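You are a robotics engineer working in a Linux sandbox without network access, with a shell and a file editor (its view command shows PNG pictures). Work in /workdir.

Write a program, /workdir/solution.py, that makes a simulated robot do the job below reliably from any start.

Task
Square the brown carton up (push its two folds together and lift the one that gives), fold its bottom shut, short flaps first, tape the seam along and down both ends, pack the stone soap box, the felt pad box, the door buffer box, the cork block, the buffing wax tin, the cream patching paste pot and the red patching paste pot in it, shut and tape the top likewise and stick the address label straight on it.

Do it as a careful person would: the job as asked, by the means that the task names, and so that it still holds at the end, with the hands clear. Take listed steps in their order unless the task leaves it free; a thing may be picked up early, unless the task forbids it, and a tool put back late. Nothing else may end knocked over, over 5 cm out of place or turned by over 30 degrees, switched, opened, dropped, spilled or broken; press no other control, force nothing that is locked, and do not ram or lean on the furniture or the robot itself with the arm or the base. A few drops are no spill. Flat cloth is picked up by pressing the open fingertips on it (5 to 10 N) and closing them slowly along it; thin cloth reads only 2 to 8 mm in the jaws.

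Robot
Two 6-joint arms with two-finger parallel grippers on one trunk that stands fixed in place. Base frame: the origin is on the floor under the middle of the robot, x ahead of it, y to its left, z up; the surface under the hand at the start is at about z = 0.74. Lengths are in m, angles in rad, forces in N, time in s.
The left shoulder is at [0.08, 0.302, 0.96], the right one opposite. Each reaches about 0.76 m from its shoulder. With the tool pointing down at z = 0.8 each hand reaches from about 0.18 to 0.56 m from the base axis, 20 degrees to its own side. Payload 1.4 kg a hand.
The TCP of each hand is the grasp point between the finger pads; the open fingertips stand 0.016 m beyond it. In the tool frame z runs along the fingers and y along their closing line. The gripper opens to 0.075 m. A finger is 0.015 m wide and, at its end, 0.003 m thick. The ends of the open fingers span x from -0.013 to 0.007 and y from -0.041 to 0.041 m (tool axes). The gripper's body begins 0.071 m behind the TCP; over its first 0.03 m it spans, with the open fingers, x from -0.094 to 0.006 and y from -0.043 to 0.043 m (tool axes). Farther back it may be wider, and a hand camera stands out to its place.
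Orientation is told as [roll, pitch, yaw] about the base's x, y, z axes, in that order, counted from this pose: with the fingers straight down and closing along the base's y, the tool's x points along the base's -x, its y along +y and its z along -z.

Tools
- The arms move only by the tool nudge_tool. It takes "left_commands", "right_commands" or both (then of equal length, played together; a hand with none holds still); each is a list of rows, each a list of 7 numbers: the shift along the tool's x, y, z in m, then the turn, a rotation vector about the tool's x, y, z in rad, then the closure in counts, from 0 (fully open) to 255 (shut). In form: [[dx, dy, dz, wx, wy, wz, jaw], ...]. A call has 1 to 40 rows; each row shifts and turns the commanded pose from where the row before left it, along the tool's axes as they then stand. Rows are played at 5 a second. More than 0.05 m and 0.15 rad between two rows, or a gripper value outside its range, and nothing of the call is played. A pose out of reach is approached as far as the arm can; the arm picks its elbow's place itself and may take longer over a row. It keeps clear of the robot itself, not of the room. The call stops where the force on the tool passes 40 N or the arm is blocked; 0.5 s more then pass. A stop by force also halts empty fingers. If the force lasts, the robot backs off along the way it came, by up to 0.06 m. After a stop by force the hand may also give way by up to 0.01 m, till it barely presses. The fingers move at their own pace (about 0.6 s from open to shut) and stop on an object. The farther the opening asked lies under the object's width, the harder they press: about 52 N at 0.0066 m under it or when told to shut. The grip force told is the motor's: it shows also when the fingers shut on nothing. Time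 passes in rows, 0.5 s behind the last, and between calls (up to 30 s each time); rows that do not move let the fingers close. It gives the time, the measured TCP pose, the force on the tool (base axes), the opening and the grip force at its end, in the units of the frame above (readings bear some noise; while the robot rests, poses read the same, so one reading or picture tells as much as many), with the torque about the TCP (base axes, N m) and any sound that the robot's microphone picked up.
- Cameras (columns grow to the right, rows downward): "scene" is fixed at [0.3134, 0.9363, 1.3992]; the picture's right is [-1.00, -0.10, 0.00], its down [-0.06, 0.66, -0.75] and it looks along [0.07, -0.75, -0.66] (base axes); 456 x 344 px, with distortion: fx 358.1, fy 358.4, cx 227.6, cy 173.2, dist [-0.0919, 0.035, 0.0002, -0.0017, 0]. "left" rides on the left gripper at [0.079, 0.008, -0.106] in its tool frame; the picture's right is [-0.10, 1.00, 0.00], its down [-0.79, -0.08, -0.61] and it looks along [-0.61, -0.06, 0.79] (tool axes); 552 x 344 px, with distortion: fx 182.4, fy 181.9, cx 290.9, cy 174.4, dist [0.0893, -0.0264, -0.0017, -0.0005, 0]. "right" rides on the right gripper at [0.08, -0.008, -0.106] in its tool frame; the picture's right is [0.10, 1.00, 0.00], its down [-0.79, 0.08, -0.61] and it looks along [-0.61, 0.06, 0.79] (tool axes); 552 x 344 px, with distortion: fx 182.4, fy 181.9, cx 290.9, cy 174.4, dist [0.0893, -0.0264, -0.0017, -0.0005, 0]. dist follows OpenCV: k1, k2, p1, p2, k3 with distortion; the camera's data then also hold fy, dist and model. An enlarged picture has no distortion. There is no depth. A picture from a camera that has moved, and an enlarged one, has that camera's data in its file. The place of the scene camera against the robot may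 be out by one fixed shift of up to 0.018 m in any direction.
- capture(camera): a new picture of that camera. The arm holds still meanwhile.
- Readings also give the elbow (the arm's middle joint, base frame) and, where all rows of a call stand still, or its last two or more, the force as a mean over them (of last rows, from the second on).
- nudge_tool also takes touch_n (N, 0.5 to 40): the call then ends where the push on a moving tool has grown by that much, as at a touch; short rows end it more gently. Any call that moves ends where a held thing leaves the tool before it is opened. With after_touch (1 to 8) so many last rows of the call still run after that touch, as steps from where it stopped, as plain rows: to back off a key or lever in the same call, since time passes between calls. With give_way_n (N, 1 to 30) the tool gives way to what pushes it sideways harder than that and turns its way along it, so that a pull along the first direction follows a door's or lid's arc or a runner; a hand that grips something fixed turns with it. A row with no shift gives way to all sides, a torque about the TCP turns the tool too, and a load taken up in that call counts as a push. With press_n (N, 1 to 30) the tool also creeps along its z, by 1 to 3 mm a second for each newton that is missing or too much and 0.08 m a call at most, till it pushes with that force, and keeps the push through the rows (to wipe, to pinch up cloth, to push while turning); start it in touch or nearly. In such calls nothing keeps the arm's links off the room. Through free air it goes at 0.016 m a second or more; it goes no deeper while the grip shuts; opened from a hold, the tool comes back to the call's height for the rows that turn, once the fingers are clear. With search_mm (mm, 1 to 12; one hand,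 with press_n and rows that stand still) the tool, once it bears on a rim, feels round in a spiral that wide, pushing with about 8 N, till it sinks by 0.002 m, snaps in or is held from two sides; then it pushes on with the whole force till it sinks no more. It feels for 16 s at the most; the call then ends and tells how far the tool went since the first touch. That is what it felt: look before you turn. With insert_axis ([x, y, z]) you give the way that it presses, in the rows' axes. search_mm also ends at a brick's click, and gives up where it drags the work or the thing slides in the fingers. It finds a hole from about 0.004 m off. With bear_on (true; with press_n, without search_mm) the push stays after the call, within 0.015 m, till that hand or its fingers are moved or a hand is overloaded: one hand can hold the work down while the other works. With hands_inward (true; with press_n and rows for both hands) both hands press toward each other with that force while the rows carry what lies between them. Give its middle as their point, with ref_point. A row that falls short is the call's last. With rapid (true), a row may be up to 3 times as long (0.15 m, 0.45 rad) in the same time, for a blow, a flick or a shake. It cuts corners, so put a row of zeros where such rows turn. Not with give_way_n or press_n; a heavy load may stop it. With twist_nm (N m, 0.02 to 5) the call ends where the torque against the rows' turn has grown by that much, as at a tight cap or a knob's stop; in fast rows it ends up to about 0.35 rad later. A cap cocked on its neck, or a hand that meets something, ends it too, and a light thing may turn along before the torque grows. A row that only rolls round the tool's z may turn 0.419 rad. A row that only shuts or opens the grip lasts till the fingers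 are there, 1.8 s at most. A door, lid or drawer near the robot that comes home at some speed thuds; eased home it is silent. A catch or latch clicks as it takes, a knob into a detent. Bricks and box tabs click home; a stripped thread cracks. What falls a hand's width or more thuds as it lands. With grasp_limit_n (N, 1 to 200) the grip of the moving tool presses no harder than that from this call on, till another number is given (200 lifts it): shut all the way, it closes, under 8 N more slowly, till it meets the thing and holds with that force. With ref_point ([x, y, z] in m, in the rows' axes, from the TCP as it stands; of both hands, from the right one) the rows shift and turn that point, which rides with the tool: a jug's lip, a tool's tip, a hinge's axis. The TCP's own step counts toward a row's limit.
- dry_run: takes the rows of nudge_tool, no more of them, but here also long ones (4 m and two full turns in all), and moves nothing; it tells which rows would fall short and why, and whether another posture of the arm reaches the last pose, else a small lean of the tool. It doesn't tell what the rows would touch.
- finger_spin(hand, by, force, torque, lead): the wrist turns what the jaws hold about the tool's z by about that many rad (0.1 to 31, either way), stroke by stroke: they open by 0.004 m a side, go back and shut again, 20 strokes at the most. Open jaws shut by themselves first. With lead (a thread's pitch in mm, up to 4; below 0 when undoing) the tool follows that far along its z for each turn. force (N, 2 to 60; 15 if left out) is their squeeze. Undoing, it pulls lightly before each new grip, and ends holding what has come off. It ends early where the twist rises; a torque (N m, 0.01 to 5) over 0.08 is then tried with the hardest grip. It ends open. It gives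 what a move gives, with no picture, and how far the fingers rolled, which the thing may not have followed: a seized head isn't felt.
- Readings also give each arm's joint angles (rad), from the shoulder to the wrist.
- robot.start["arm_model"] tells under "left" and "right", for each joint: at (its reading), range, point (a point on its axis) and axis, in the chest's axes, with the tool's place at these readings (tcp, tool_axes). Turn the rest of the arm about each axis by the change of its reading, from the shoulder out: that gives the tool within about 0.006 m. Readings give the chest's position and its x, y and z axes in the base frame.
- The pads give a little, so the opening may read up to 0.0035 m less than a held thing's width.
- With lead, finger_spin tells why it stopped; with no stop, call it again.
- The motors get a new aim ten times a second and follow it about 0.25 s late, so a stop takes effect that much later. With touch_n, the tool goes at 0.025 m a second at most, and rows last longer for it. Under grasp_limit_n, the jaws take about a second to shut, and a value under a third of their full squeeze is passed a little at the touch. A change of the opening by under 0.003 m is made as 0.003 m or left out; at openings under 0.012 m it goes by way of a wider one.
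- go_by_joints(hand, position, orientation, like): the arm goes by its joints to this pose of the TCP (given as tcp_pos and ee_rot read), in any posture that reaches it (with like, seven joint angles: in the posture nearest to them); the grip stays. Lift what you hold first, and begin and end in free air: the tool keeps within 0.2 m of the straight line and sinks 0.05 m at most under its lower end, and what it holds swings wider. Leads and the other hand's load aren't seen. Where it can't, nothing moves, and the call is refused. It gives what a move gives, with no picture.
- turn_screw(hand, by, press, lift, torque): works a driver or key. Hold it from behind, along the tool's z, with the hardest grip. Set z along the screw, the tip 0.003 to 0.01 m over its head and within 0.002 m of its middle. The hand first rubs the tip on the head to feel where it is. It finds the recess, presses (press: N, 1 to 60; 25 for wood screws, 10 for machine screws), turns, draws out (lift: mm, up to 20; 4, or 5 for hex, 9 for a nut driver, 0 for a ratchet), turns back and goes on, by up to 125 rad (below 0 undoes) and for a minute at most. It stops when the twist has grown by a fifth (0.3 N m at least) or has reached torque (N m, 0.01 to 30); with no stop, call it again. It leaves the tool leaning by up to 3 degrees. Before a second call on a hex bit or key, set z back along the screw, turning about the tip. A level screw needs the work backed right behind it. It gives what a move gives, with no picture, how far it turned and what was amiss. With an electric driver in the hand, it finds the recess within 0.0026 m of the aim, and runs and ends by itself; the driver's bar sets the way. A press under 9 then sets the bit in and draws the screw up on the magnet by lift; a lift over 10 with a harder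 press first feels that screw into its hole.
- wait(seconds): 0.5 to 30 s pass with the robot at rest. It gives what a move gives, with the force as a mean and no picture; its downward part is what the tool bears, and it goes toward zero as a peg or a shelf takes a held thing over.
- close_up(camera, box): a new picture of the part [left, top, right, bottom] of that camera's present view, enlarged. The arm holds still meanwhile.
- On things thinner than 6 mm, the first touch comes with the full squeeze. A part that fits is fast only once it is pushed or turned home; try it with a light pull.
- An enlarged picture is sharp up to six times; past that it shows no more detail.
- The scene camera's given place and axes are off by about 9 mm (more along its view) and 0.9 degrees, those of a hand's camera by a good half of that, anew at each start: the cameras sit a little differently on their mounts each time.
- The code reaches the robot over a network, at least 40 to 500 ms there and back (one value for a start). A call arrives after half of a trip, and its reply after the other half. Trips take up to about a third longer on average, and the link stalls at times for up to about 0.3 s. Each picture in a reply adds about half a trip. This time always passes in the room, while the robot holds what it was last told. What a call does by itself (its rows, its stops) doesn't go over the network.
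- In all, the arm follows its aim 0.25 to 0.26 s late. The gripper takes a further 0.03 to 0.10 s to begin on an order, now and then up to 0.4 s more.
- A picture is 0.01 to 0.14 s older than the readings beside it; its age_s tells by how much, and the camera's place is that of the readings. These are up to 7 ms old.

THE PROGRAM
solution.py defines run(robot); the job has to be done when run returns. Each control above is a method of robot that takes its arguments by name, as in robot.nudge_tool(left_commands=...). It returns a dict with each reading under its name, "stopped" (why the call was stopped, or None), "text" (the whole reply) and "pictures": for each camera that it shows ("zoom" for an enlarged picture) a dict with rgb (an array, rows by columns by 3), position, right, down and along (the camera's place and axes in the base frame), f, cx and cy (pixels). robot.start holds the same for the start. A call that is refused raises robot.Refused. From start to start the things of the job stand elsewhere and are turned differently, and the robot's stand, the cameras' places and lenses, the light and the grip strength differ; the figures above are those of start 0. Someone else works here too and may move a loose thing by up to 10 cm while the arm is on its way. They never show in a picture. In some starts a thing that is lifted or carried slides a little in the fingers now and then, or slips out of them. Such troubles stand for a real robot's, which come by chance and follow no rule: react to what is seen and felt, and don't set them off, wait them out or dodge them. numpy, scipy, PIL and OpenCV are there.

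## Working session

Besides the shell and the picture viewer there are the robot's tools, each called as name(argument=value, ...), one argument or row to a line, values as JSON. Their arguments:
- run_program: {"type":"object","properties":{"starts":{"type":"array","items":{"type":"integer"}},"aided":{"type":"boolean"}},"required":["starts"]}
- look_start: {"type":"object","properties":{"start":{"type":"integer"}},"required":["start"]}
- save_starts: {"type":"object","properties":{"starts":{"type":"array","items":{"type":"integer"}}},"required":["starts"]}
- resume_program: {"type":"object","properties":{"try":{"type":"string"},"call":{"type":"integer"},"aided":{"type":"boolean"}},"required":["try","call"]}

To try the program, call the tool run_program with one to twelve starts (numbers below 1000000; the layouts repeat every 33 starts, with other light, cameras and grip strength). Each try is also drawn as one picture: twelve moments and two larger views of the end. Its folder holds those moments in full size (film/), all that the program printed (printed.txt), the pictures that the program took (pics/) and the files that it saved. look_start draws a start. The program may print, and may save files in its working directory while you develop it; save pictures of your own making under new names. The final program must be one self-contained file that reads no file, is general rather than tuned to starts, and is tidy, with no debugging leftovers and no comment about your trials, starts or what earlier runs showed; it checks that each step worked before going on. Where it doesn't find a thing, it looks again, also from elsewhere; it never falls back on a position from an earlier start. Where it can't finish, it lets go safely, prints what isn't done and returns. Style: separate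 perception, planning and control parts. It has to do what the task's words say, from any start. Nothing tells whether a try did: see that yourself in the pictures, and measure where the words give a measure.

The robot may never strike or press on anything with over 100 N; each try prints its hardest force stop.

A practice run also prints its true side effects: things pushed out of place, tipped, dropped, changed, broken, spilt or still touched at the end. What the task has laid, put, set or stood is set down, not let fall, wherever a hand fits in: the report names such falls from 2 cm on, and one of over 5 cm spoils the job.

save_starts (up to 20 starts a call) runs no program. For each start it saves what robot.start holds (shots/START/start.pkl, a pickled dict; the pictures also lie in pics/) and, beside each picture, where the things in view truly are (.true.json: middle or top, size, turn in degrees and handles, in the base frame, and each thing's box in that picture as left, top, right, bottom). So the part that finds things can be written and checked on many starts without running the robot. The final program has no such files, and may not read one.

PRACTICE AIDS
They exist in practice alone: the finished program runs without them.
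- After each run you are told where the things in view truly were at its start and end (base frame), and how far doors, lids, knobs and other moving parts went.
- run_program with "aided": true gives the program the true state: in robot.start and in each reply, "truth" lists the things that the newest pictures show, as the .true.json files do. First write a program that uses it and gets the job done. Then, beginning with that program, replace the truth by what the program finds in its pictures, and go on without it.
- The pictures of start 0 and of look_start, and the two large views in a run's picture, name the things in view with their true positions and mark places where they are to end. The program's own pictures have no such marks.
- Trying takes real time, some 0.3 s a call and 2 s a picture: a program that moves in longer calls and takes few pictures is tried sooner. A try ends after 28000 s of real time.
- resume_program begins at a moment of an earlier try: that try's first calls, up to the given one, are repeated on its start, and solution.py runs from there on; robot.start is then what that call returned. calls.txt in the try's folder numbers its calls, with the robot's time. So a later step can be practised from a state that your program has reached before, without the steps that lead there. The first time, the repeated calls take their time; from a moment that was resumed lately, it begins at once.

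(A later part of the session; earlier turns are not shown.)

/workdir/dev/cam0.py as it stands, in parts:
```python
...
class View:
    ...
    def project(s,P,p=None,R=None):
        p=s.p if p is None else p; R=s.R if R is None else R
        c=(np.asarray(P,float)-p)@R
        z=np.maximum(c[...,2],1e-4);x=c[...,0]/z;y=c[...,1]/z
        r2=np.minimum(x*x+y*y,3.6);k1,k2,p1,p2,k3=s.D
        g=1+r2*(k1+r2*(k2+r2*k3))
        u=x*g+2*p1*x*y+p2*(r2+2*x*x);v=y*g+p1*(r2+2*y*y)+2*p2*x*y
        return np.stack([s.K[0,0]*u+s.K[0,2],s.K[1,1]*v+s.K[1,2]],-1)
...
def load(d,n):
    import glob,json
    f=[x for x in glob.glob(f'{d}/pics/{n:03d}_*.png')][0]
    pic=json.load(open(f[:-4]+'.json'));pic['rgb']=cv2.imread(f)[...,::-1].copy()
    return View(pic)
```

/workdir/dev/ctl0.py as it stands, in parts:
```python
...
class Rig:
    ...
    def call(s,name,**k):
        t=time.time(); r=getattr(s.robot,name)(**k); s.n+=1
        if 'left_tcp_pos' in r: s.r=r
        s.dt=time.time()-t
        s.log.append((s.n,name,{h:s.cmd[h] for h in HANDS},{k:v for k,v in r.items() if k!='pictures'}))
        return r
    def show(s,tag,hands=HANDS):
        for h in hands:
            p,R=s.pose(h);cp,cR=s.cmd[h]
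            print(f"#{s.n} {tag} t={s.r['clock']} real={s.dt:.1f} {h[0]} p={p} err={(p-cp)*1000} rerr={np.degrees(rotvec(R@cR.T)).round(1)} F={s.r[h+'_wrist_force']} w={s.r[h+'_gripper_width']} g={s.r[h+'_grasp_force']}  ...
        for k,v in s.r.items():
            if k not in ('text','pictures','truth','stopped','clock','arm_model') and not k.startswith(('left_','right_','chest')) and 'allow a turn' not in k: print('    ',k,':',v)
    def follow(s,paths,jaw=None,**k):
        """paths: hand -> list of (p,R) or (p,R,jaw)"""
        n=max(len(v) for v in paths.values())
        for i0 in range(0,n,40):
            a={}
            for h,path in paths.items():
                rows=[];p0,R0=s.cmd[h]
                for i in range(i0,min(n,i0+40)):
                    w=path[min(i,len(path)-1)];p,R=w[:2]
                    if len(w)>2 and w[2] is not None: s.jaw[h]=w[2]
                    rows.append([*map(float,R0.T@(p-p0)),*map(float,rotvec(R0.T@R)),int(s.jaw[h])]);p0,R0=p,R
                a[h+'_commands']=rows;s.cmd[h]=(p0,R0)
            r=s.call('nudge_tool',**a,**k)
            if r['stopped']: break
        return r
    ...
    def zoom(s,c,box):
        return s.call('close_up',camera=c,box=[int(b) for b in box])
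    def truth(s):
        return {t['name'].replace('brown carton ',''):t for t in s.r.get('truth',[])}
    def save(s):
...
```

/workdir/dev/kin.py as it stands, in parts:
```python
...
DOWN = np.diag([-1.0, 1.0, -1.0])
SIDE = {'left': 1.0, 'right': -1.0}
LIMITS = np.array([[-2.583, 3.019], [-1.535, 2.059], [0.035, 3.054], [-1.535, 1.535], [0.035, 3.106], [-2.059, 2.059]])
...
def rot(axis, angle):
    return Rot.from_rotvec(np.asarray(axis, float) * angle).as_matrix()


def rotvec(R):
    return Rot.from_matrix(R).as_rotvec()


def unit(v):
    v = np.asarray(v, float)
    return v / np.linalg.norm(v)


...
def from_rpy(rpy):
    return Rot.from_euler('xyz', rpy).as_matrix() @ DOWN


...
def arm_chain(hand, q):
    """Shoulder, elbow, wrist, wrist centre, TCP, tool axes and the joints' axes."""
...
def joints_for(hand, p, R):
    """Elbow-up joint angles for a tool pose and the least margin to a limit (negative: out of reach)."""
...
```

```bash
cd /workdir/dev; cat > calib_fit.py <<'E'
import pickle,sys
from cam0 import *
from scipy.optimize import least_squares
from scipy.sparse import lil_matrix
np.set_printoptions(precision=2,suppress=True,linewidth=170)
def grav(h,q):
    sh,el,wr,ce,tcp,R,ax=arm_chain(h,q)
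    piv=[sh,sh,el,wr,ce,ce]
    ms=[(1,1.47,(sh+el)/2),(2,0.98,(el+wr)/2),(3,.47,(wr+ce)/2),(4,.4,ce+R[:,2]*.02),(5,.7,ce+R[:,2]*.09+R[:,0]*0.01)]
    return np.array([sum(np.cross(c-piv[j],[0,0,-9.81*m])@ax[j] for k,m,c in ms if k>=j) for j in range(6)])
def fit(d,sig_eps=0.5,use_g=True):
    M,S,start=pickle.load(open(d+'/matches.pkl','rb'))
    n=len(S);Q=[];E=[];G=[];H=[]
    for h,v,r,cmd in S:
        p=np.array(r[h+'_tcp_pos']);R=from_rpy(r[h+'_ee_rot'])
        q=np.delete(r[h+'_joint angles'],2);Q.append(q);E.append((R.T@(v.p-p),R.T@v.R));G.append(grav(h,q));H.append(int(h=='right'))
    Em=[(np.mean([E[i][0] for i in range(n) if H[i]==k],0),Rot.from_matrix([E[i][1] for i in range(n) if H[i]==k]).mean().as_matrix()) for k in (0,1)]
    def poses(x):
        out=[]
        for i in range(n):
            a=x[18*H[i]:18*H[i]+18]
            q=Q[i]+np.radians(a[:6]+a[12:18]*G[i]+x[36+6*i:42+6*i])
            c=arm_chain(S[i][0],q)
            out.append((c[4]+c[5]@(Em[H[i]][0]+a[6:9]*1e-3),c[5]@Rot.from_rotvec(np.radians(a[9:12])).as_matrix()@Em[H[i]][1],c))
        return out
    def res(x):
        T=poses(x);r=[]
        for i,j,a,b in M:
            da=a@T[i][1].T;db=b@T[j][1].T
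            r.append(((T[i][0]+da*((.74-T[i][0][2])/da[:,2:]))-(T[j][0]+db*((.74-T[j][0][2])/db[:,2:])))[:,:2].ravel()/0.0007)
        pr=np.r_[[4]*6,[4]*3,[.5]*3,[2 if use_g else 1e-3]*6]
        return np.concatenate(r+[x[:18]/pr,x[18:36]/pr,x[36:]/sig_eps])
    N=36+6*n;m=sum(2*len(a[2]) for a in M)
    J=lil_matrix((m+N,N),dtype=int);k=0
    for i,j,a,b in M:
        for t in (i,j): J[k:k+2*len(a),36+6*t:42+6*t]=1;J[k:k+2*len(a),18*H[t]:18*H[t]+18]=1
        k+=2*len(a)
    for t in range(N): J[m+t,t]=1
    from scipy.optimize._numdiff import approx_derivative,group_columns
    grp=group_columns(J)
    x=np.zeros(N)
    for it in range(8):
        r=res(x);A=approx_derivative(res,x,'2-point',abs_step=1e-4,sparsity=(J,grp)).toarray()
        w=np.ones(len(r))
        if it>1: w[:m]=1/np.sqrt(1+r[:m]**2)
        A=A*w[:,None];x-=np.linalg.solve(A.T@A,A.T@(r*w))
    r=res(x);sd=np.sqrt(np.diag(np.linalg.inv(A.T@A)))
    print(d,'median res mm',np.median(np.abs(r[:m]))*.7)
    T=poses(x)
    for k in (0,1):
        a=x[18*k:18*k+18];print(' off',a[:6],'cam mm',a[6:9],'deg',a[9:12],'comp',a[12:]);a=sd[18*k:18*k+18];print('   sd',a[:6],a[6:9],a[9:12],a[12:])
        idx=[i for i in range(n) if H[i]==k]
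        eps=x[36:].reshape(-1,6)[idx];print('   eps sd',eps.std(0))
        dp=np.array([T[i][2][4]-arm_chain(S[i][0],Q[i])[4] for i in idx])*1e3
        dr=np.degrees([rotvec(T[i][2][5]@arm_chain(S[i][0],Q[i])[5].T) for i in idx])
        print('   tcp err',dp.mean(0),dp.std(0),'rot',dr.mean(0),dr.std(0))
    return x,T,S,Q,G,H
if __name__=='__main__':
    for s in (0,9,17):
        o=fit(f'../runs/005_start{s}');pickle.dump(o,open(f'../runs/005_start{s}/fit.pkl','wb'))
E
time python3 calib_fit.py
```

```text
../runs/005_start0 median res mm 0.22253663562787904
 off [-0.24 -0.35 -1.34  1.25 -2.95  3.57] cam mm [-10.46   1.11  13.33] deg [ 0.02 -0.73 -0.11] comp [ 0.   -0.03  0.58  0.19  0.1   0.22]
   sd [0.33 0.7  1.96 0.36 0.16 0.52] [0.81 1.12 1.19] [0.14 0.14 0.48] [2.   0.09 0.35 0.4  0.59 1.95]
   eps sd [0.19 0.26 0.27 0.16 0.17 0.14]
   tcp err [-11.04 -10.94  -3.46] [2.27 3.36 3.78] rot [-4.04  2.28  2.92] [0.75 0.73 0.8 ]
 off [ 0.79  0.09 -2.07  1.42  0.72  0.  ] cam mm [-12.92   0.85  13.22] deg [-0.08  0.02 -0.  ] comp [ 0.   -0.01  0.59  0.07  0.32  1.01]
   sd [0.29 0.49 1.79 0.32 0.19 0.52] [0.78 1.18 1.01] [0.17 0.17 0.48] [2.   0.07 0.33 0.35 0.53 1.89]
   eps sd [0.42 0.38 0.33 0.36 0.37 0.28]
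   tcp err [-9.82  3.57 -5.25] [1.76 4.9  2.89] rot [-0.43  2.38  0.64] [0.84 0.23 0.57]
../runs/005_start9 median res mm 0.21623510928395204
 off [ 0.58  0.36 -2.55 -3.01  0.27 -0.98] cam mm [1.01 0.12 6.06] deg [-0.12 -0.02  0.01] comp [ 0.   -0.12  0.74  0.1   0.09  0.35]
   sd [0.3  0.68 1.95 0.34 0.16 0.52] [0.83 1.18 1.17] [0.14 0.14 0.48] [2.   0.08 0.35 0.39 0.59 1.95]
   eps sd [0.27 0.24 0.37 0.22 0.16 0.22]
   tcp err [ 6.43 -1.08 -2.54] [1.71 1.98 1.85] rot [ 0.89 -2.13 -1.39] [0.42 0.35 0.14]
 off [ 0.01  0.15 -0.06 -4.25 -3.27  1.16] cam mm [0.14 0.45 1.37] deg [-0.09 -0.28  0.  ] comp [ 0.   -0.08  0.18  0.7   0.13  0.89]
   sd [0.29 0.5  1.83 0.34 0.2  0.52] [0.8  1.26 1.07] [0.17 0.17 0.48] [2.   0.07 0.34 0.34 0.53 1.89]
   eps sd [0.32 0.22 0.53 0.44 0.33 0.25]
   tcp err [12.92  8.27  0.11] [3.04 3.39 4.64] rot [ 2.91 -3.6  -0.19] [1.01 0.84 0.74]
../runs/005_start17 median res mm 0.2150047384705256
 off [ 2.29  0.3  -2.78 -4.1   1.68 -1.17] cam mm [-3.21  1.49  2.81] deg [ 0.47  0.   -0.04] comp [ 0.   -0.09  0.69 -0.02  0.31  0.41]
   sd [1.27 0.7  2.06 0.36 0.17 0.52] [0.89 1.16 1.32] [0.15 0.15 0.48] [2.   0.09 0.37 0.4  0.6  1.95]
   eps sd [0.23 0.22 0.3  0.2  0.13 0.2 ]
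   tcp err [13.35 -6.54 -0.73] [2.21 3.31 3.18] rot [ 2.48 -3.35 -2.94] [0.69 0.5  0.39]
 off [ 3.65  0.34 -3.41  1.49  0.84  0.68] cam mm [ 0.26 -0.46  1.69] deg [-0.37  0.17  0.03] comp [ 0.   -0.09  0.87  0.08  0.5   1.1 ]
   sd [0.87 0.52 1.85 0.34 0.21 0.53] [0.82 1.28 1.08] [0.18 0.18 0.48] [2.   0.07 0.35 0.35 0.55 1.9 ]
   eps sd [0.29 0.29 0.36 0.24 0.14 0.22]
   tcp err [-9.76 18.42 -4.84] [4.96 5.5  2.56] rot [-0.44  2.42  2.85] [0.81 0.33 0.19]
real	0m24.474s
user	0m27.025s
sys	0m0.587s
```

```bash
cd /workdir/dev; python3 - <<'E'
import pickle
from cam0 import *
np.set_printoptions(precision=4,suppress=True,linewidth=170)
ims=[]
for s in (0,9,17,1,2,3):
    d=pickle.load(open(f'../shots/{s}/start.pkl','rb'))
    row=[]
    for h in ('left','right'):
        v=View(d['pictures'][h]);p=np.array(d[h+'_tcp_pos']);R=from_rpy(d[h+'_ee_rot'])
        print(s,h,R.T@(v.p-p),(R.T@v.R)[:,2],v.K[0],v.D)
        im=v.rgb[...,::-1].copy()
        for y in (-.0375,.0375):
            u=v.project(p+R@[-.003,y,0.016]);cv2.circle(im,tuple(int(a) for a in u),2,(0,255,0),-1)
        row.append(im[110:])
    ims.append(np.hstack(row))
cv2.imwrite('../tmp/m.png',np.vstack(ims[:4]))
E
```

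```text
0 left [ 0.0791  0.0078 -0.1067] [-0.609  -0.0601  0.7909] [182.4   0.  290.9] [ 0.0893 -0.0264 -0.0017 -0.0005  0.    ]
0 right [ 0.0801 -0.0071 -0.1058] [-0.6102  0.0595  0.79  ] [182.4   0.  290.9] [ 0.0893 -0.0264 -0.0017 -0.0005  0.    ]
9 left [ 0.079   0.0077 -0.1063] [-0.6083 -0.0583  0.7916] [182.4   0.  290.9] [ 0.0893 -0.0264 -0.0017 -0.0005  0.    ]
9 right [ 0.0798 -0.0084 -0.1058] [-0.609   0.0598  0.7909] [182.4   0.  290.9] [ 0.0893 -0.0264 -0.0017 -0.0005  0.    ]
17 left [ 0.08    0.0075 -0.1067] [-0.6081 -0.0581  0.7917] [182.4   0.  290.9] [ 0.0893 -0.0264 -0.0017 -0.0005  0.    ]
17 right [ 0.0792 -0.0066 -0.1057] [-0.6091  0.0609  0.7908] [182.4   0.  290.9] [ 0.0893 -0.0264 -0.0017 -0.0005  0.    ]
1 left [ 0.0791  0.0077 -0.1066] [-0.6093 -0.0599  0.7907] [182.4   0.  290.9] [ 0.0893 -0.0264 -0.0017 -0.0005  0.    ]
1 right [ 0.08   -0.0085 -0.106 ] [-0.6081  0.0602  0.7915] [182.4   0.  290.9] [ 0.0893 -0.0264 -0.0017 -0.0005  0.    ]
2 left [ 0.0796  0.0075 -0.1067] [-0.6104 -0.0594  0.7899] [182.4   0.  290.9] [ 0.0893 -0.0264 -0.0017 -0.0005  0.    ]
2 right [ 0.0793 -0.007  -0.1058] [-0.6095  0.0606  0.7905] [182.4   0.  290.9] [ 0.0893 -0.0264 -0.0017 -0.0005  0.    ]
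3 left [ 0.0792  0.0075 -0.1066] [-0.6086 -0.0609  0.7912] [182.4   0.  290.9] [ 0.0893 -0.0264 -0.0017 -0.0005  0.    ]
3 right [ 0.08   -0.0084 -0.1059] [-0.6079  0.0583  0.7918] [182.4   0.  290.9] [ 0.0893 -0.0264 -0.0017 -0.0005  0.    ]
```

View /workdir/tmp/m.png

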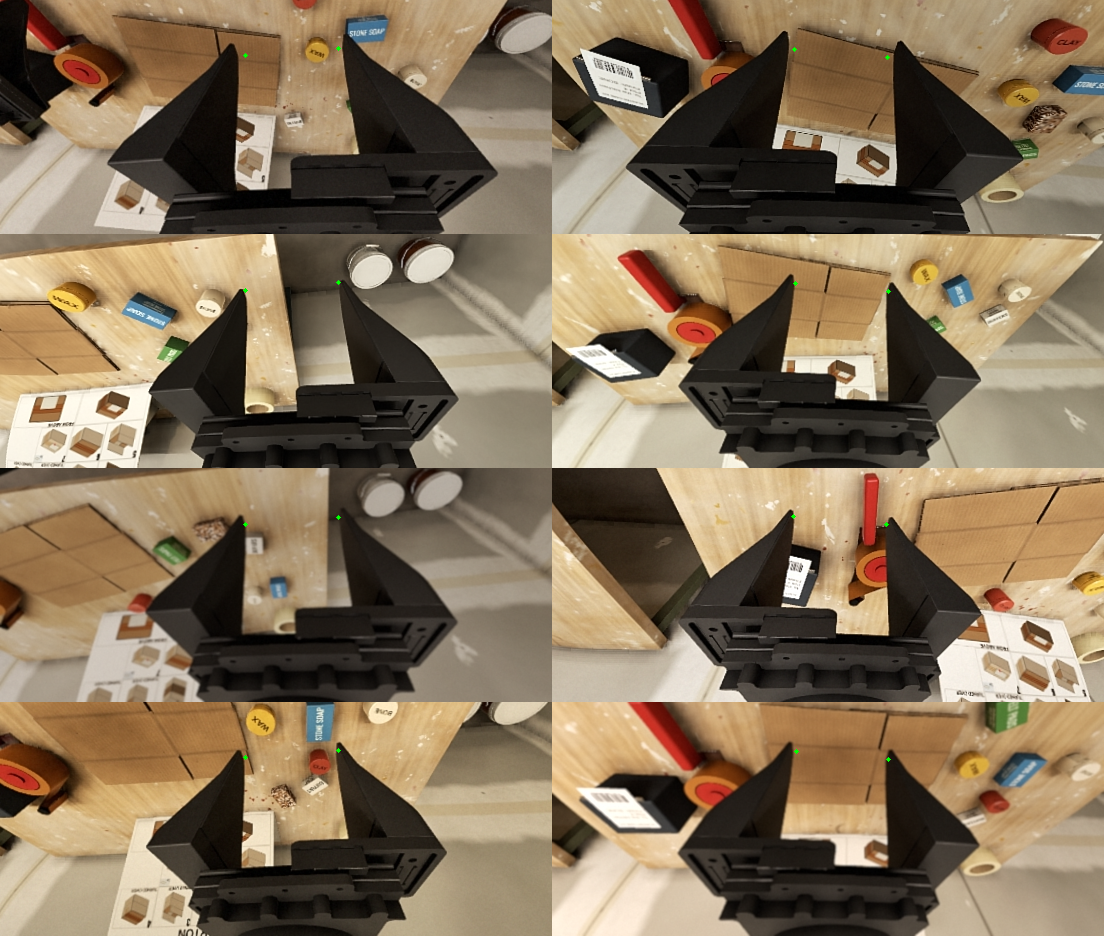

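```bash
cd /workdir/dev; cat > servo_fit.py <<'E'
import pickle
from calib_fit import *
def jac(h,q):
    sh,el,wr,ce,tcp,R,ax=arm_chain(h,q)
    piv=[np.array([.06,.3*SIDE[h],.96]),sh,el,wr,ce,ce]
    return np.array([np.r_[np.cross(ax[j],tcp-piv[j]),ax[j]] for j in range(6)]).T
if __name__=='__main__':
  np.set_printoptions(precision=3)
  for s in (0,9,17):
    log=pickle.load(open(f'../runs/005_start{s}/log.pkl','rb'))
    for h in ('left','right'):
        E=[];T=[];D=[];G=[];prev=None
        for n,name,cmd,r in log:
            if name!='wait': continue
            qc=joints_for(h,*cmd[h])[0];q=np.delete(r[h+'_joint angles'],2)
            if prev is not None:
                a=prev;b=cmd[h];w=rotvec(b[1]@a[1].T)
                qb=joints_for(h,a[0]+(b[0]-a[0])*.85,Rot.from_rotvec(w*.85).as_matrix()@a[1])[0]
                E.append(q-qc);D.append(np.clip((qc-qb)/0.01,-1,1));G.append(grav(h,q))
                T.append(jac(h,q).T@np.r_[r[h+'_mean force'],r[h+'_moment']])
            prev=cmd[h]
        E,T,D,G=map(np.array,(E,T,D,G))
        print(s,h)
        for j in range(6):
            k=np.linalg.lstsq(np.c_[E[:,j],np.ones(len(E))],T[:,j],rcond=None)[0]
            A=np.c_[D[:,j],np.ones(len(E))];c=np.linalg.lstsq(A,np.degrees(E[:,j]),rcond=None)[0]
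            A2=np.c_[A,G[:,j]];c2=np.linalg.lstsq(A2,np.degrees(E[:,j]),rcond=None)[0]
            print('  j',j,'kp,bias',k,'res',(T[:,j]-k[0]*E[:,j]-k[1]).std().round(2),' fric,bias deg',c,'res',(A@c-np.degrees(E[:,j])).std().round(2),c2,(A2@c2-np.degrees(E[:,j])).std().round(2))
E
python3 servo_fit.py
```

```text
0 left
  j 0 kp,bias [32.683 -0.171] res 0.38  fric,bias deg [-0.282  0.034] res 0.17 [-0.282  0.034  0.   ] 0.17
  j 1 kp,bias [-19.028   0.282] res 0.59  fric,bias deg [-0.972  0.425] res 0.38 [-0.934  0.802 -0.053] 0.38
  j 2 kp,bias [123.445   0.418] res 0.73  fric,bias deg [-0.82  -0.134] res 0.26 [-0.819  0.264 -0.075] 0.25
  j 3 kp,bias [-26.571   0.1  ] res 1.31  fric,bias deg [-0.416  0.054] res 0.32 [-0.362 -0.064  0.375] 0.31
  j 4 kp,bias [2.301 0.015] res 0.16  fric,bias deg [-0.721  0.101] res 0.18 [-0.611  0.039  0.752] 0.15
  j 5 kp,bias [-0.006  0.03 ] res 0.14  fric,bias deg [-0.504 -0.023] res 0.2 [-0.499 -0.     3.369] 0.19
0 right
  j 0 kp,bias [35.328  0.207] res 0.44  fric,bias deg [-0.261 -0.132] res 0.21 [-0.261 -0.132  0.   ] 0.21
  j 1 kp,bias [-25.367   0.081] res 0.44  fric,bias deg [-0.822 -0.029] res 0.4 [-0.868 -0.252  0.038] 0.4
  j 2 kp,bias [115.336  -0.064] res 0.6  fric,bias deg [-0.782  0.213] res 0.28 [-0.72   2.463 -0.426] 0.25
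  j 3 kp,bias [-66.206   0.478] res 0.8  fric,bias deg [-0.703  0.088] res 0.16 [-0.635 -0.016  0.302] 0.14
  j 4 kp,bias [6.204 0.004] res 0.16  fric,bias deg [-0.658 -0.058] res 0.25 [-0.548 -0.092  0.858] 0.21
  j 5 kp,bias [5.281 0.012] res 0.11  fric,bias deg [-0.6    0.021] res 0.21 [-0.596  0.02   0.808] 0.21
9 left
  j 0 kp,bias [28.611 -0.142] res 0.37  fric,bias deg [-0.282  0.064] res 0.14 [-0.282  0.064  0.   ] 0.14
  j 1 kp,bias [-22.774   0.247] res 0.56  fric,bias deg [-0.859  0.222] res 0.38 [-0.837  0.437 -0.03 ] 0.38
  j 2 kp,bias [110.556   0.098] res 0.78  fric,bias deg [-0.795  0.052] res 0.38 [-0.796 -0.186  0.045] 0.38
  j 3 kp,bias [-7.575  0.102] res 1.23  fric,bias deg [-0.636 -0.145] res 0.36 [-0.595 -0.238  0.291] 0.35
  j 4 kp,bias [ 4.136 -0.012] res 0.12  fric,bias deg [-0.702  0.136] res 0.21 [-0.608  0.083  0.646] 0.19
  j 5 kp,bias [0.413 0.025] res 0.13  fric,bias deg [-0.628  0.151] res 0.2 [-0.627  0.155  0.653] 0.2
9 right
  j 0 kp,bias [30.754  0.183] res 0.4  fric,bias deg [-0.13  -0.065] res 0.13 [-0.13  -0.065  0.   ] 0.13
  j 1 kp,bias [-41.49    0.049] res 0.31  fric,bias deg [-0.69  -0.007] res 0.36 [-0.621  0.327 -0.057] 0.35
  j 2 kp,bias [121.404   0.192] res 0.51  fric,bias deg [-0.685  0.122] res 0.42 [-0.619  2.476 -0.446] 0.39
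  j 3 kp,bias [-57.246   0.616] res 0.9  fric,bias deg [-0.613  0.178] res 0.28 [-0.564  0.106  0.212] 0.28
  j 4 kp,bias [5.606 0.003] res 0.13  fric,bias deg [-0.662  0.023] res 0.19 [-0.567 -0.005  0.74 ] 0.15
  j 5 kp,bias [7.234 0.015] res 0.1  fric,bias deg [-0.526 -0.053] res 0.14 [-0.523 -0.054  0.714] 0.14
17 left
  j 0 kp,bias [21.319 -0.169] res 0.42  fric,bias deg [-0.414  0.113] res 0.18 [-0.414  0.113  0.   ] 0.18
  j 1 kp,bias [-21.434   0.204] res 0.55  fric,bias deg [-0.879  0.26 ] res 0.46 [-0.839  0.655 -0.055] 0.46
  j 2 kp,bias [100.45   -0.042] res 0.94  fric,bias deg [-0.804  0.054] res 0.43 [-0.806 -0.703  0.143] 0.43
  j 3 kp,bias [-17.959   0.025] res 1.23  fric,bias deg [-0.655  0.015] res 0.33 [-0.638 -0.024  0.125] 0.32
  j 4 kp,bias [ 2.243 -0.005] res 0.14  fric,bias deg [-0.81   0.125] res 0.19 [-0.701  0.063  0.751] 0.16
  j 5 kp,bias [-1.096  0.027] res 0.12  fric,bias deg [-0.645  0.09 ] res 0.19 [-0.639  0.117  4.029] 0.18
17 right
  j 0 kp,bias [55.92   0.174] res 0.38  fric,bias deg [-0.141 -0.047] res 0.15 [-0.141 -0.047  0.   ] 0.15
  j 1 kp,bias [-22.248   0.115] res 0.48  fric,bias deg [-0.819 -0.05 ] res 0.53 [-0.85  -0.202  0.026] 0.52
  j 2 kp,bias [102.426  -0.293] res 0.66  fric,bias deg [-0.783  0.404] res 0.49 [-0.696  3.59  -0.604] 0.46
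  j 3 kp,bias [-51.427   0.361] res 0.94  fric,bias deg [-0.643 -0.065] res 0.36 [-0.561 -0.189  0.361] 0.35
  j 4 kp,bias [ 6.021 -0.003] res 0.11  fric,bias deg [-0.719 -0.01 ] res 0.27 [-0.604 -0.045  0.9  ] 0.22
  j 5 kp,bias [5.696 0.025] res 0.12  fric,bias deg [-0.57  -0.054] res 0.13 [-0.574 -0.054 -1.117] 0.13
```

```bash
cd /workdir/dev; cat >> kin.py <<'E'


def gravity_torques(hand, q):
    """Rough weight moment about each joint (N m), which bends the arm a little."""
    shoulder, elbow, wrist, centre, _, R, axes = arm_chain(hand, q)
    pivots = [shoulder, shoulder, elbow, wrist, centre, centre]
    masses = [(1, 1.47, (shoulder + elbow) / 2), (2, 0.98, (elbow + wrist) / 2), (3, 0.47, (wrist + centre) / 2),
              (4, 0.4, centre + R[:, 2] * 0.02), (5, 0.7, centre + R @ [0.01, 0, 0.09])]
    out = np.zeros(6)
    for j in range(1, 6):
        arm = sum(m * (c - pivots[j]) for k, m, c in masses if k >= j)
        out[j] = 9.81 * (arm[0] * axes[j][1] - arm[1] * axes[j][0])
    return out
E
cat > ctl1.py <<'E'
import time, pickle, json, os, sys
from cam0 import *
np.set_printoptions(precision=4,suppress=True,linewidth=200)
HANDS=('left','right')
FRIC=np.radians([0.25,0.8,0.75,0.6,0.62,0.55])
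def ori(yaw=0,pitch=0,roll=0,spin=0):
    """degrees; pitch>0 points the fingers along the heading, roll>0 to its left"""
    y,p,r,s=np.radians([yaw,pitch,roll,spin])
    return rot(Z,y)@rot(Y,-p)@rot(X,r)@rot(Z,s)@DOWN
def aim(z,x):
    z=unit(z);x=unit(np.asarray(x,float)-z*(z@np.asarray(x,float)));return np.c_[x,np.cross(z,x),z]
def jawc(w): return int(np.clip(round(255*(1-w/0.075)),0,255))
_log=[None]
def log(*a):
    if _log[0] is None: _log[0]=open('log.txt','a')
    print(*a,file=_log[0],flush=True)
def slerp(a,b,t): return a[0]+(b[0]-a[0])*t,Rot.from_rotvec(rotvec(b[1]@a[1].T)*t).as_matrix()@a[1]
class Rig:
    def __init__(s,robot,fit=None,state=None):
        s.robot=robot; s.r=robot.start; s.n=0; s.dt=0; s.T={}; s.note(s.r); s.user={}
        if state is not None:
            s.__dict__.update(state); s.r=dict(state['r']); return
        x=pickle.load(open(fit,'rb'))[0]
        s.off={h:np.radians(x[18*k:18*k+6]) for k,h in enumerate(HANDS)}
        s.comp={h:np.radians(x[18*k+12:18*k+18]) for k,h in enumerate(HANDS)}
        s.mount={}
        for k,h in enumerate(HANDS):
            v=View(s.r['pictures'][h]);R=from_rpy(s.r[h+'_ee_rot'])
            s.mount[h]=(np.array([0.0795,0.0076*SIDE[h],-0.1062])+x[18*k+6:18*k+9]*1e-3,Rot.from_rotvec(np.radians(x[18*k+9:18*k+12])).as_matrix()@R.T@v.R)
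        s.raw={h:(np.array(s.r[h+'_tcp_pos']),from_rpy(s.r[h+'_ee_rot'])) for h in HANDS}
        s.cmd={h:s.pose(h) for h in HANDS}
        s.dir={h:np.zeros(6) for h in HANDS}; s.bias={h:np.zeros(6) for h in HANDS}
        s.jaw={h:0 for h in HANDS}
    def ckpt(s,name):
        st={k:v for k,v in s.__dict__.items() if k!='robot'};st['r']={k:v for k,v in s.r.items() if k!='pictures'}
        pickle.dump(st,open(f'ck_{name}.pkl','wb'));print('CKPT',name,'call',s.n,'t',s.r['clock'])
    def note(s,r):
        for t in r.get('truth',[]): s.T[t['name'].replace('brown carton ','')]=dict(t,n=s.n)
    def q(s,h):
        q=joints_for(h,np.array(s.r[h+'_tcp_pos']),from_rpy(s.r[h+'_ee_rot']))[0]
        q=(q+np.delete(s.r[h+'_joint angles'],2))/2
        return q+s.off[h]+s.comp[h]*gravity_torques(h,q)
    def pose(s,h): return arm_chain(h,s.q(h))[4:6]
    def call(s,name,**k):
        t=time.time(); r=getattr(s.robot,name)(**k); s.n+=1
        if 'left_tcp_pos' in r: s.r=r
        s.note(r); s.dt=time.time()-t
        return r
    def show(s,tag,hands=HANDS):
        for h in hands:
            p,R=s.pose(h);cp,cR=s.cmd[h]
            log(f"#{s.n} {tag} t={s.r['clock']} rt={s.dt:.1f} {h[0]} p={p.round(3)} e={((p-cp)*1000).round(0)} re={np.degrees(rotvec(R@cR.T)).round(1)} F={s.r[h+'_wrist_force']} w={s.r[h+'_gripper_width']} g={s.r[h+'_grasp_force']}"+(f" STOP={s.r['stopped']}" if s.r['stopped'] else ''))
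        for k,v in s.r.items():
            if k not in ('text','pictures','truth','stopped','clock','arm_model') and not k.startswith(('left_','right_','chest')) and 'allow a turn' not in k: log('    ',k,':',v)
    def carton(s,tag=''):
        o=[]
        for k,t in s.T.items():
            if t['n']>=s.n-2 and ('flap' in k or 'wall' in k): o.append(f"{''.join(w[0] for w in k.split())}={t['now']:.0f}")
        t=s.T.get('brown carton');i=s.T.get('inside')
        log('   carton',tag,' '.join(sorted(o)),(t['centre'],t['yaw'],t['tilt']) if t and t['n']>=s.n-2 else '')
    def follow(s,paths,**k):
        n=max(len(v) for v in paths.values())
        for i0 in range(0,n,40):
            a={}
            for h,path in paths.items():
                rows=[];p0,R0=s.raw[h];qp=joints_for(h,*s.cmd[h])[0]
                for i in range(i0,min(n,i0+40)):
                    w=path[min(i,len(path)-1)]
                    if len(w)>2 and w[2] is not None: s.jaw[h]=w[2]
                    q=joints_for(h,w[0],w[1])[0]
                    s.dir[h]=np.clip(s.dir[h]+(q-qp)/0.003,-1,1);qp=q
                    qr=q-s.off[h]-s.comp[h]*gravity_torques(h,q)+s.dir[h]*FRIC+s.bias[h]
                    qc=np.clip(qr,LIMITS[:,0]+.012,LIMITS[:,1]-.012)
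                    if np.abs(qc-qr).max()>0.02: log('  !! limit',h,i,(qr-qc).round(2))
                    p,R=arm_chain(h,qc)[4:6]
                    d=R0.T@(p-p0);v=rotvec(R0.T@R)
                    d*=min(1,0.0495/(np.linalg.norm(d)+1e-9));v*=min(1,0.149/(np.linalg.norm(v)+1e-9))
                    rows.append([*map(float,d),*map(float,v),int(s.jaw[h])]);p0,R0=p0+R0@d,R0@Rot.from_rotvec(v).as_matrix()
                a[h+'_commands']=rows;s.raw[h]=(p0,R0);s.cmd[h]=(w[0],w[1])
            r=s.call('nudge_tool',**a,**k)
            if r['stopped']:
                log('  STOPPED',r['stopped'])
                for h in paths:
                    s.raw[h]=(np.array(s.r[h+'_tcp_pos']),from_rpy(s.r[h+'_ee_rot']));s.cmd[h]=s.pose(h);s.dir[h]*=0;s.bias[h]*=0
                break
        return r
    def settle(s,hands=HANDS,n=2,tol=0.002):
        for i in range(n):
            hs=[h for h in hands if np.linalg.norm(s.pose(h)[0]-s.cmd[h][0])>tol]
            if not hs: break
            for h in hs:
                e=joints_for(h,*s.cmd[h])[0]-s.q(h)
                big=np.abs(e)>0.002
                same=np.sign(e)*s.dir[h]>0.9
                s.bias[h]+=np.where(big&same,0.8*e,0)
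                s.dir[h]=np.where(big,np.sign(e),s.dir[h])
            s.follow({h:[s.cmd[h]]*2 for h in hs})
    def line(s,a,b,n): return [slerp(a,b,t) for t in np.arange(1,n+1)/n]
    def go(s,left=None,right=None,step=0.03,turn=0.11,jaw=None,free=False,**k):
        g={h:v for h,v in (('left',left),('right',right)) if v is not None}
        g={h:(np.array(v[0],float),s.cmd[h][1] if v[1] is None else v[1]) for h,v in g.items()}
        n=max(max(int(np.ceil(np.linalg.norm(v[0]-s.cmd[h][0])/step)),int(np.ceil(np.linalg.norm(rotvec(v[1]@s.cmd[h][1].T))/turn)),1) for h,v in g.items())
        if jaw is not None:
            for h in g: s.jaw[h]=jaw[h] if isinstance(jaw,dict) else jaw
        paths={h:s.line(s.cmd[h],v,n)+[v] for h,v in g.items()}
        if free:
            for h in g: s.bias[h]*=0
        r=s.follow(paths,**k)
        if free: s.settle(list(g))
        return r
    def rel(s,h,d,**k): return s.go(**{h:(s.cmd[h][0]+d,None)},**k)
    def grip(s,h,jaw,**k):
        s.jaw[h]=jaw
        return s.follow({h:[s.cmd[h]]*3},**k)
    def view(s,c,pic):
        v=View(pic)
        if c in HANDS:
            p,R=s.pose(c);v.p=p+R@s.mount[c][0];v.R=R@s.mount[c][1]
        return v
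    def keep(s,v,name):
        os.makedirs('v',exist_ok=True);cv2.imwrite(f'v/{s.n:03d}_{name}.png',v.rgb[...,::-1])
        pickle.dump((v,{h:s.pose(h) for h in HANDS},s.T),open(f'v/{s.n:03d}_{name}.pkl','wb'))
    def cap(s,c,name=''):
        v=s.view(c,s.call('capture',camera=c)['pictures'][c]);s.keep(v,c[0]+'_'+name);return v
    def zoom(s,c,P,rad,name=''):
        v=s.view(c,s.robot.start['pictures'][c]) if c in s.robot.start.get('pictures',{}) else s.view(c,s.user['pic_'+c])
        u=v.project(P);k=v.K[0,0]*rad/np.linalg.norm(np.asarray(P)-v.p)
        W=456 if c=='scene' else 552
        box=[max(0,u[0]-k),max(0,u[1]-k*.75),min(W,u[0]+k),min(344,u[1]+k*.75)]
        v=s.view(c,s.call('close_up',camera=c,box=[int(b) for b in box])['pictures']['zoom']);s.keep(v,c[0]+'z_'+name);return v
def start(robot,run=None,ck=None):
    if ck: return Rig(robot,state=pickle.load(open(f'/workdir/runs/{ck}','rb')))
    g=Rig(robot,fit=f'/workdir/runs/{run}/fit.pkl')
    for c in ('left','right','scene'): g.user['pic_'+c]={k:v for k,v in robot.start['pictures'][c].items() if k!='rgb'}
    return g
E
python3 - <<'E'
from calib_fit import *
q=np.array([.3,.5,1.2,.4,1.2,.3]);print(grav('left',q),gravity_torques('left',q))
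E
cd ..; cat > solution.py <<'E'
import sys; sys.path.insert(0,'/workdir/dev')
from ctl1 import *
def run(robot):
    g=start(robot,'005_start9')
    t=g.T['brown carton'];c=np.array(t['centre']);c[2]=0.74;a=t['yaw']+90
    l=rot(Z,np.radians(a))@Y;f=rot(Z,np.radians(a))@X
    RL=ori(a,0,-35);RR=ori(a,0,45)
    w=0.025
    tipL=lambda p,R:(p-R@[0,0,0.016],R)
    tipR=lambda p,R:(p-R@[0,-w/2-.002,0.016],R)
    pl=c+l*0.118;pr=c-l*0.278
    g.go(left=tipL(pl+Z*.1,RL),right=tipR(pr+Z*.1,RR),jaw={'left':255,'right':jawc(w)},free=True);g.show('above')
    g.go(left=tipL(pl+Z*.015,RL),right=tipR(pr+Z*.015,RR),free=True);g.show('near')
    g.cap('left');g.cap('right');g.zoom('scene',pr+Z*.07,.15)
    for z in (0.008,0.004,0,-0.004,-0.008):
        g.go(left=tipL(pl+Z*z,RL),right=tipR(pr+Z*z,RR));g.show(f'z{z}')
    g.ckpt('down')
    hinge=c-l*0.11
    for d in (0.27,0.262,0.255,0.25):
        g.go(right=tipR(c-l*d+Z*-0.003,RR),step=.004);g.show(f'd{d}');g.carton()
    g.cap('right');g.zoom('scene',pr+Z*.03,.1)
    for an in (5,10,20,35,50,65,80,90,100):
        an_=np.radians(an)
        g.go(right=tipR(hinge+(-l*np.cos(an_)+Z*np.sin(an_))*0.138,RR),step=.008);g.show(f'a{an}');g.carton()
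        if an in (20,50,90): g.zoom('scene',c+Z*.07,.25);g.carton()
    g.ckpt('up')
    g.rel('right',-l*0.1+Z*.02,step=.01);g.show('away');g.zoom('scene',c+Z*.07,.25);g.carton()
    g.call('wait',seconds=3);g.carton()
E
```

```text
[ 0.   10.5   6.42  1.36  0.14 -0.03] [ 0.   10.5   6.42  1.36  0.14 -0.03]
```

run_program(
  starts=[9],
  aided=true,
)

```text
start 9: the program ran to its end; ended at 43 s after 35 calls; force stops 0; side effects: none; picture: runs/006_start9/film.png
truly, at the start (base frame, m): brown carton middle [0.498, -0.03, 0.742], turned -98.0 degrees; stone soap box middle [0.429, 0.272, 0.754], turned -140.0 degrees; brown carton inside top [0.454, -0.024, 0.818], turned -98.0 degrees; felt pad box middle [0.559, 0.254, 0.756], turned 136.0 degrees; door buffer box middle [0.51, 0.42, 0.752], turned 135.0 degrees; cork block middle [0.682, 0.232, 0.753], turned 36.0 degrees; buffing wax tin middle [0.374, 0.162, 0.755], turned 38.0 degrees; patching paste pot middle [0.417, 0.404, 0.76], turned 57.0 degrees; patching paste pot middle [0.702, 0.341, 0.76], turned -101.0 degrees; address label middle [0.611, -0.557, 0.815], turned -79.0 degrees; brown carton front bottom flap middle [0.41, -0.018, 0.742], turned to 0.0 degrees (shut 90.0, open 0.0); brown carton back bottom flap middle [0.389, -0.166, 0.751], turned to 0.0 degrees (shut 90.0, open 0.0); brown carton left bottom flap middle [0.419, 0.016, 0.748], turned to 0.0 degrees (shut 90.0, open 0.0); brown carton back wall middle [0.477, -0.179, 0.751], turned to 178.0 degrees (shut 90.0, open 0.0); brown carton left wall middle [0.503, 0.005, 0.748], turned to 2.0 degrees (shut 90.0, open 0.0); brown carton right wall middle [0.472, -0.214, 0.744], turned to 2.0 degrees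 (shut 90.0, open 0.0)
truly, at the end (base frame, m): brown carton middle [0.49, -0.021, 0.742], turned -93.0 degrees; stone soap box middle [0.429, 0.272, 0.754], turned -140.0 degrees; brown carton inside top [0.446, -0.019, 0.818], turned -93.0 degrees; felt pad box middle [0.559, 0.254, 0.756], turned 136.0 degrees; door buffer box middle [0.51, 0.42, 0.752], turned 135.0 degrees; cork block middle [0.682, 0.232, 0.753], turned 36.0 degrees; buffing wax tin middle [0.374, 0.162, 0.755], turned 38.0 degrees; patching paste pot middle [0.417, 0.404, 0.76], turned 57.0 degrees; patching paste pot middle [0.702, 0.341, 0.76], turned -101.0 degrees; address label middle [0.611, -0.557, 0.815], turned -79.0 degrees; brown carton left wall middle [0.492, 0.014, 0.748], turned to 2.0 degrees (shut 90.0, open 0.0); brown carton left top flap middle [0.577, 0.009, 0.748], turned to 0.0 degrees (shut 90.0, open 0.0); brown carton left bottom flap middle [0.407, 0.018, 0.748], turned to 0.0 degrees (shut 90.0, open 0.0); brown carton right wall middle [0.481, -0.206, 0.744], turned to 2.0 degrees (shut 90.0, open 0.0); brown carton back wall middle [0.483, -0.171, 0.751], turned to 178.0 degrees (shut 90.0, open 0.0); brown carton front bottom flap middle [0.402, -0.017, 0.742], turned to 0.0 degrees (shut 90.0, open 0.0)
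truly, parts that move: brown carton front bottom flap turns from 90 (shut) to 0 (open) degrees: 0 at the start, 0 to 0 on the way, 0 at the end; brown carton back bottom flap turns from 90 (shut) to 0 (open) degrees: 0 at the start, 0 to 0 on the way, 0 at the end; brown carton left bottom flap turns from 90 (shut) to 0 (open) degrees: 0 at the start, 0 to 0 on the way, 0 at the end; brown carton back wall turns from 90 (shut) to 0 (open) degrees: 178 at the start, 178 to 178 on the way, 178 at the end; brown carton left wall turns from 90 (shut) to 0 (open) degrees: 2 at the start, 2 to 2 on the way, 2 at the end; brown carton right wall turns from 90 (shut) to 0 (open) degrees: 2 at the start, 2 to 2 on the way, 2 at the end; brown carton left top flap turns from 90 (shut) to 0 (open) degrees: 0 at the start, 0 to 0 on the way, 0 at the end; brown carton right bottom flap turns from 90 (shut) to 0 (open) degrees: -0 at the start, -0 to -0 on the way, -0 at the end
CKPT down call 14 t 15.9
CKPT up call 32 t 36.5
```

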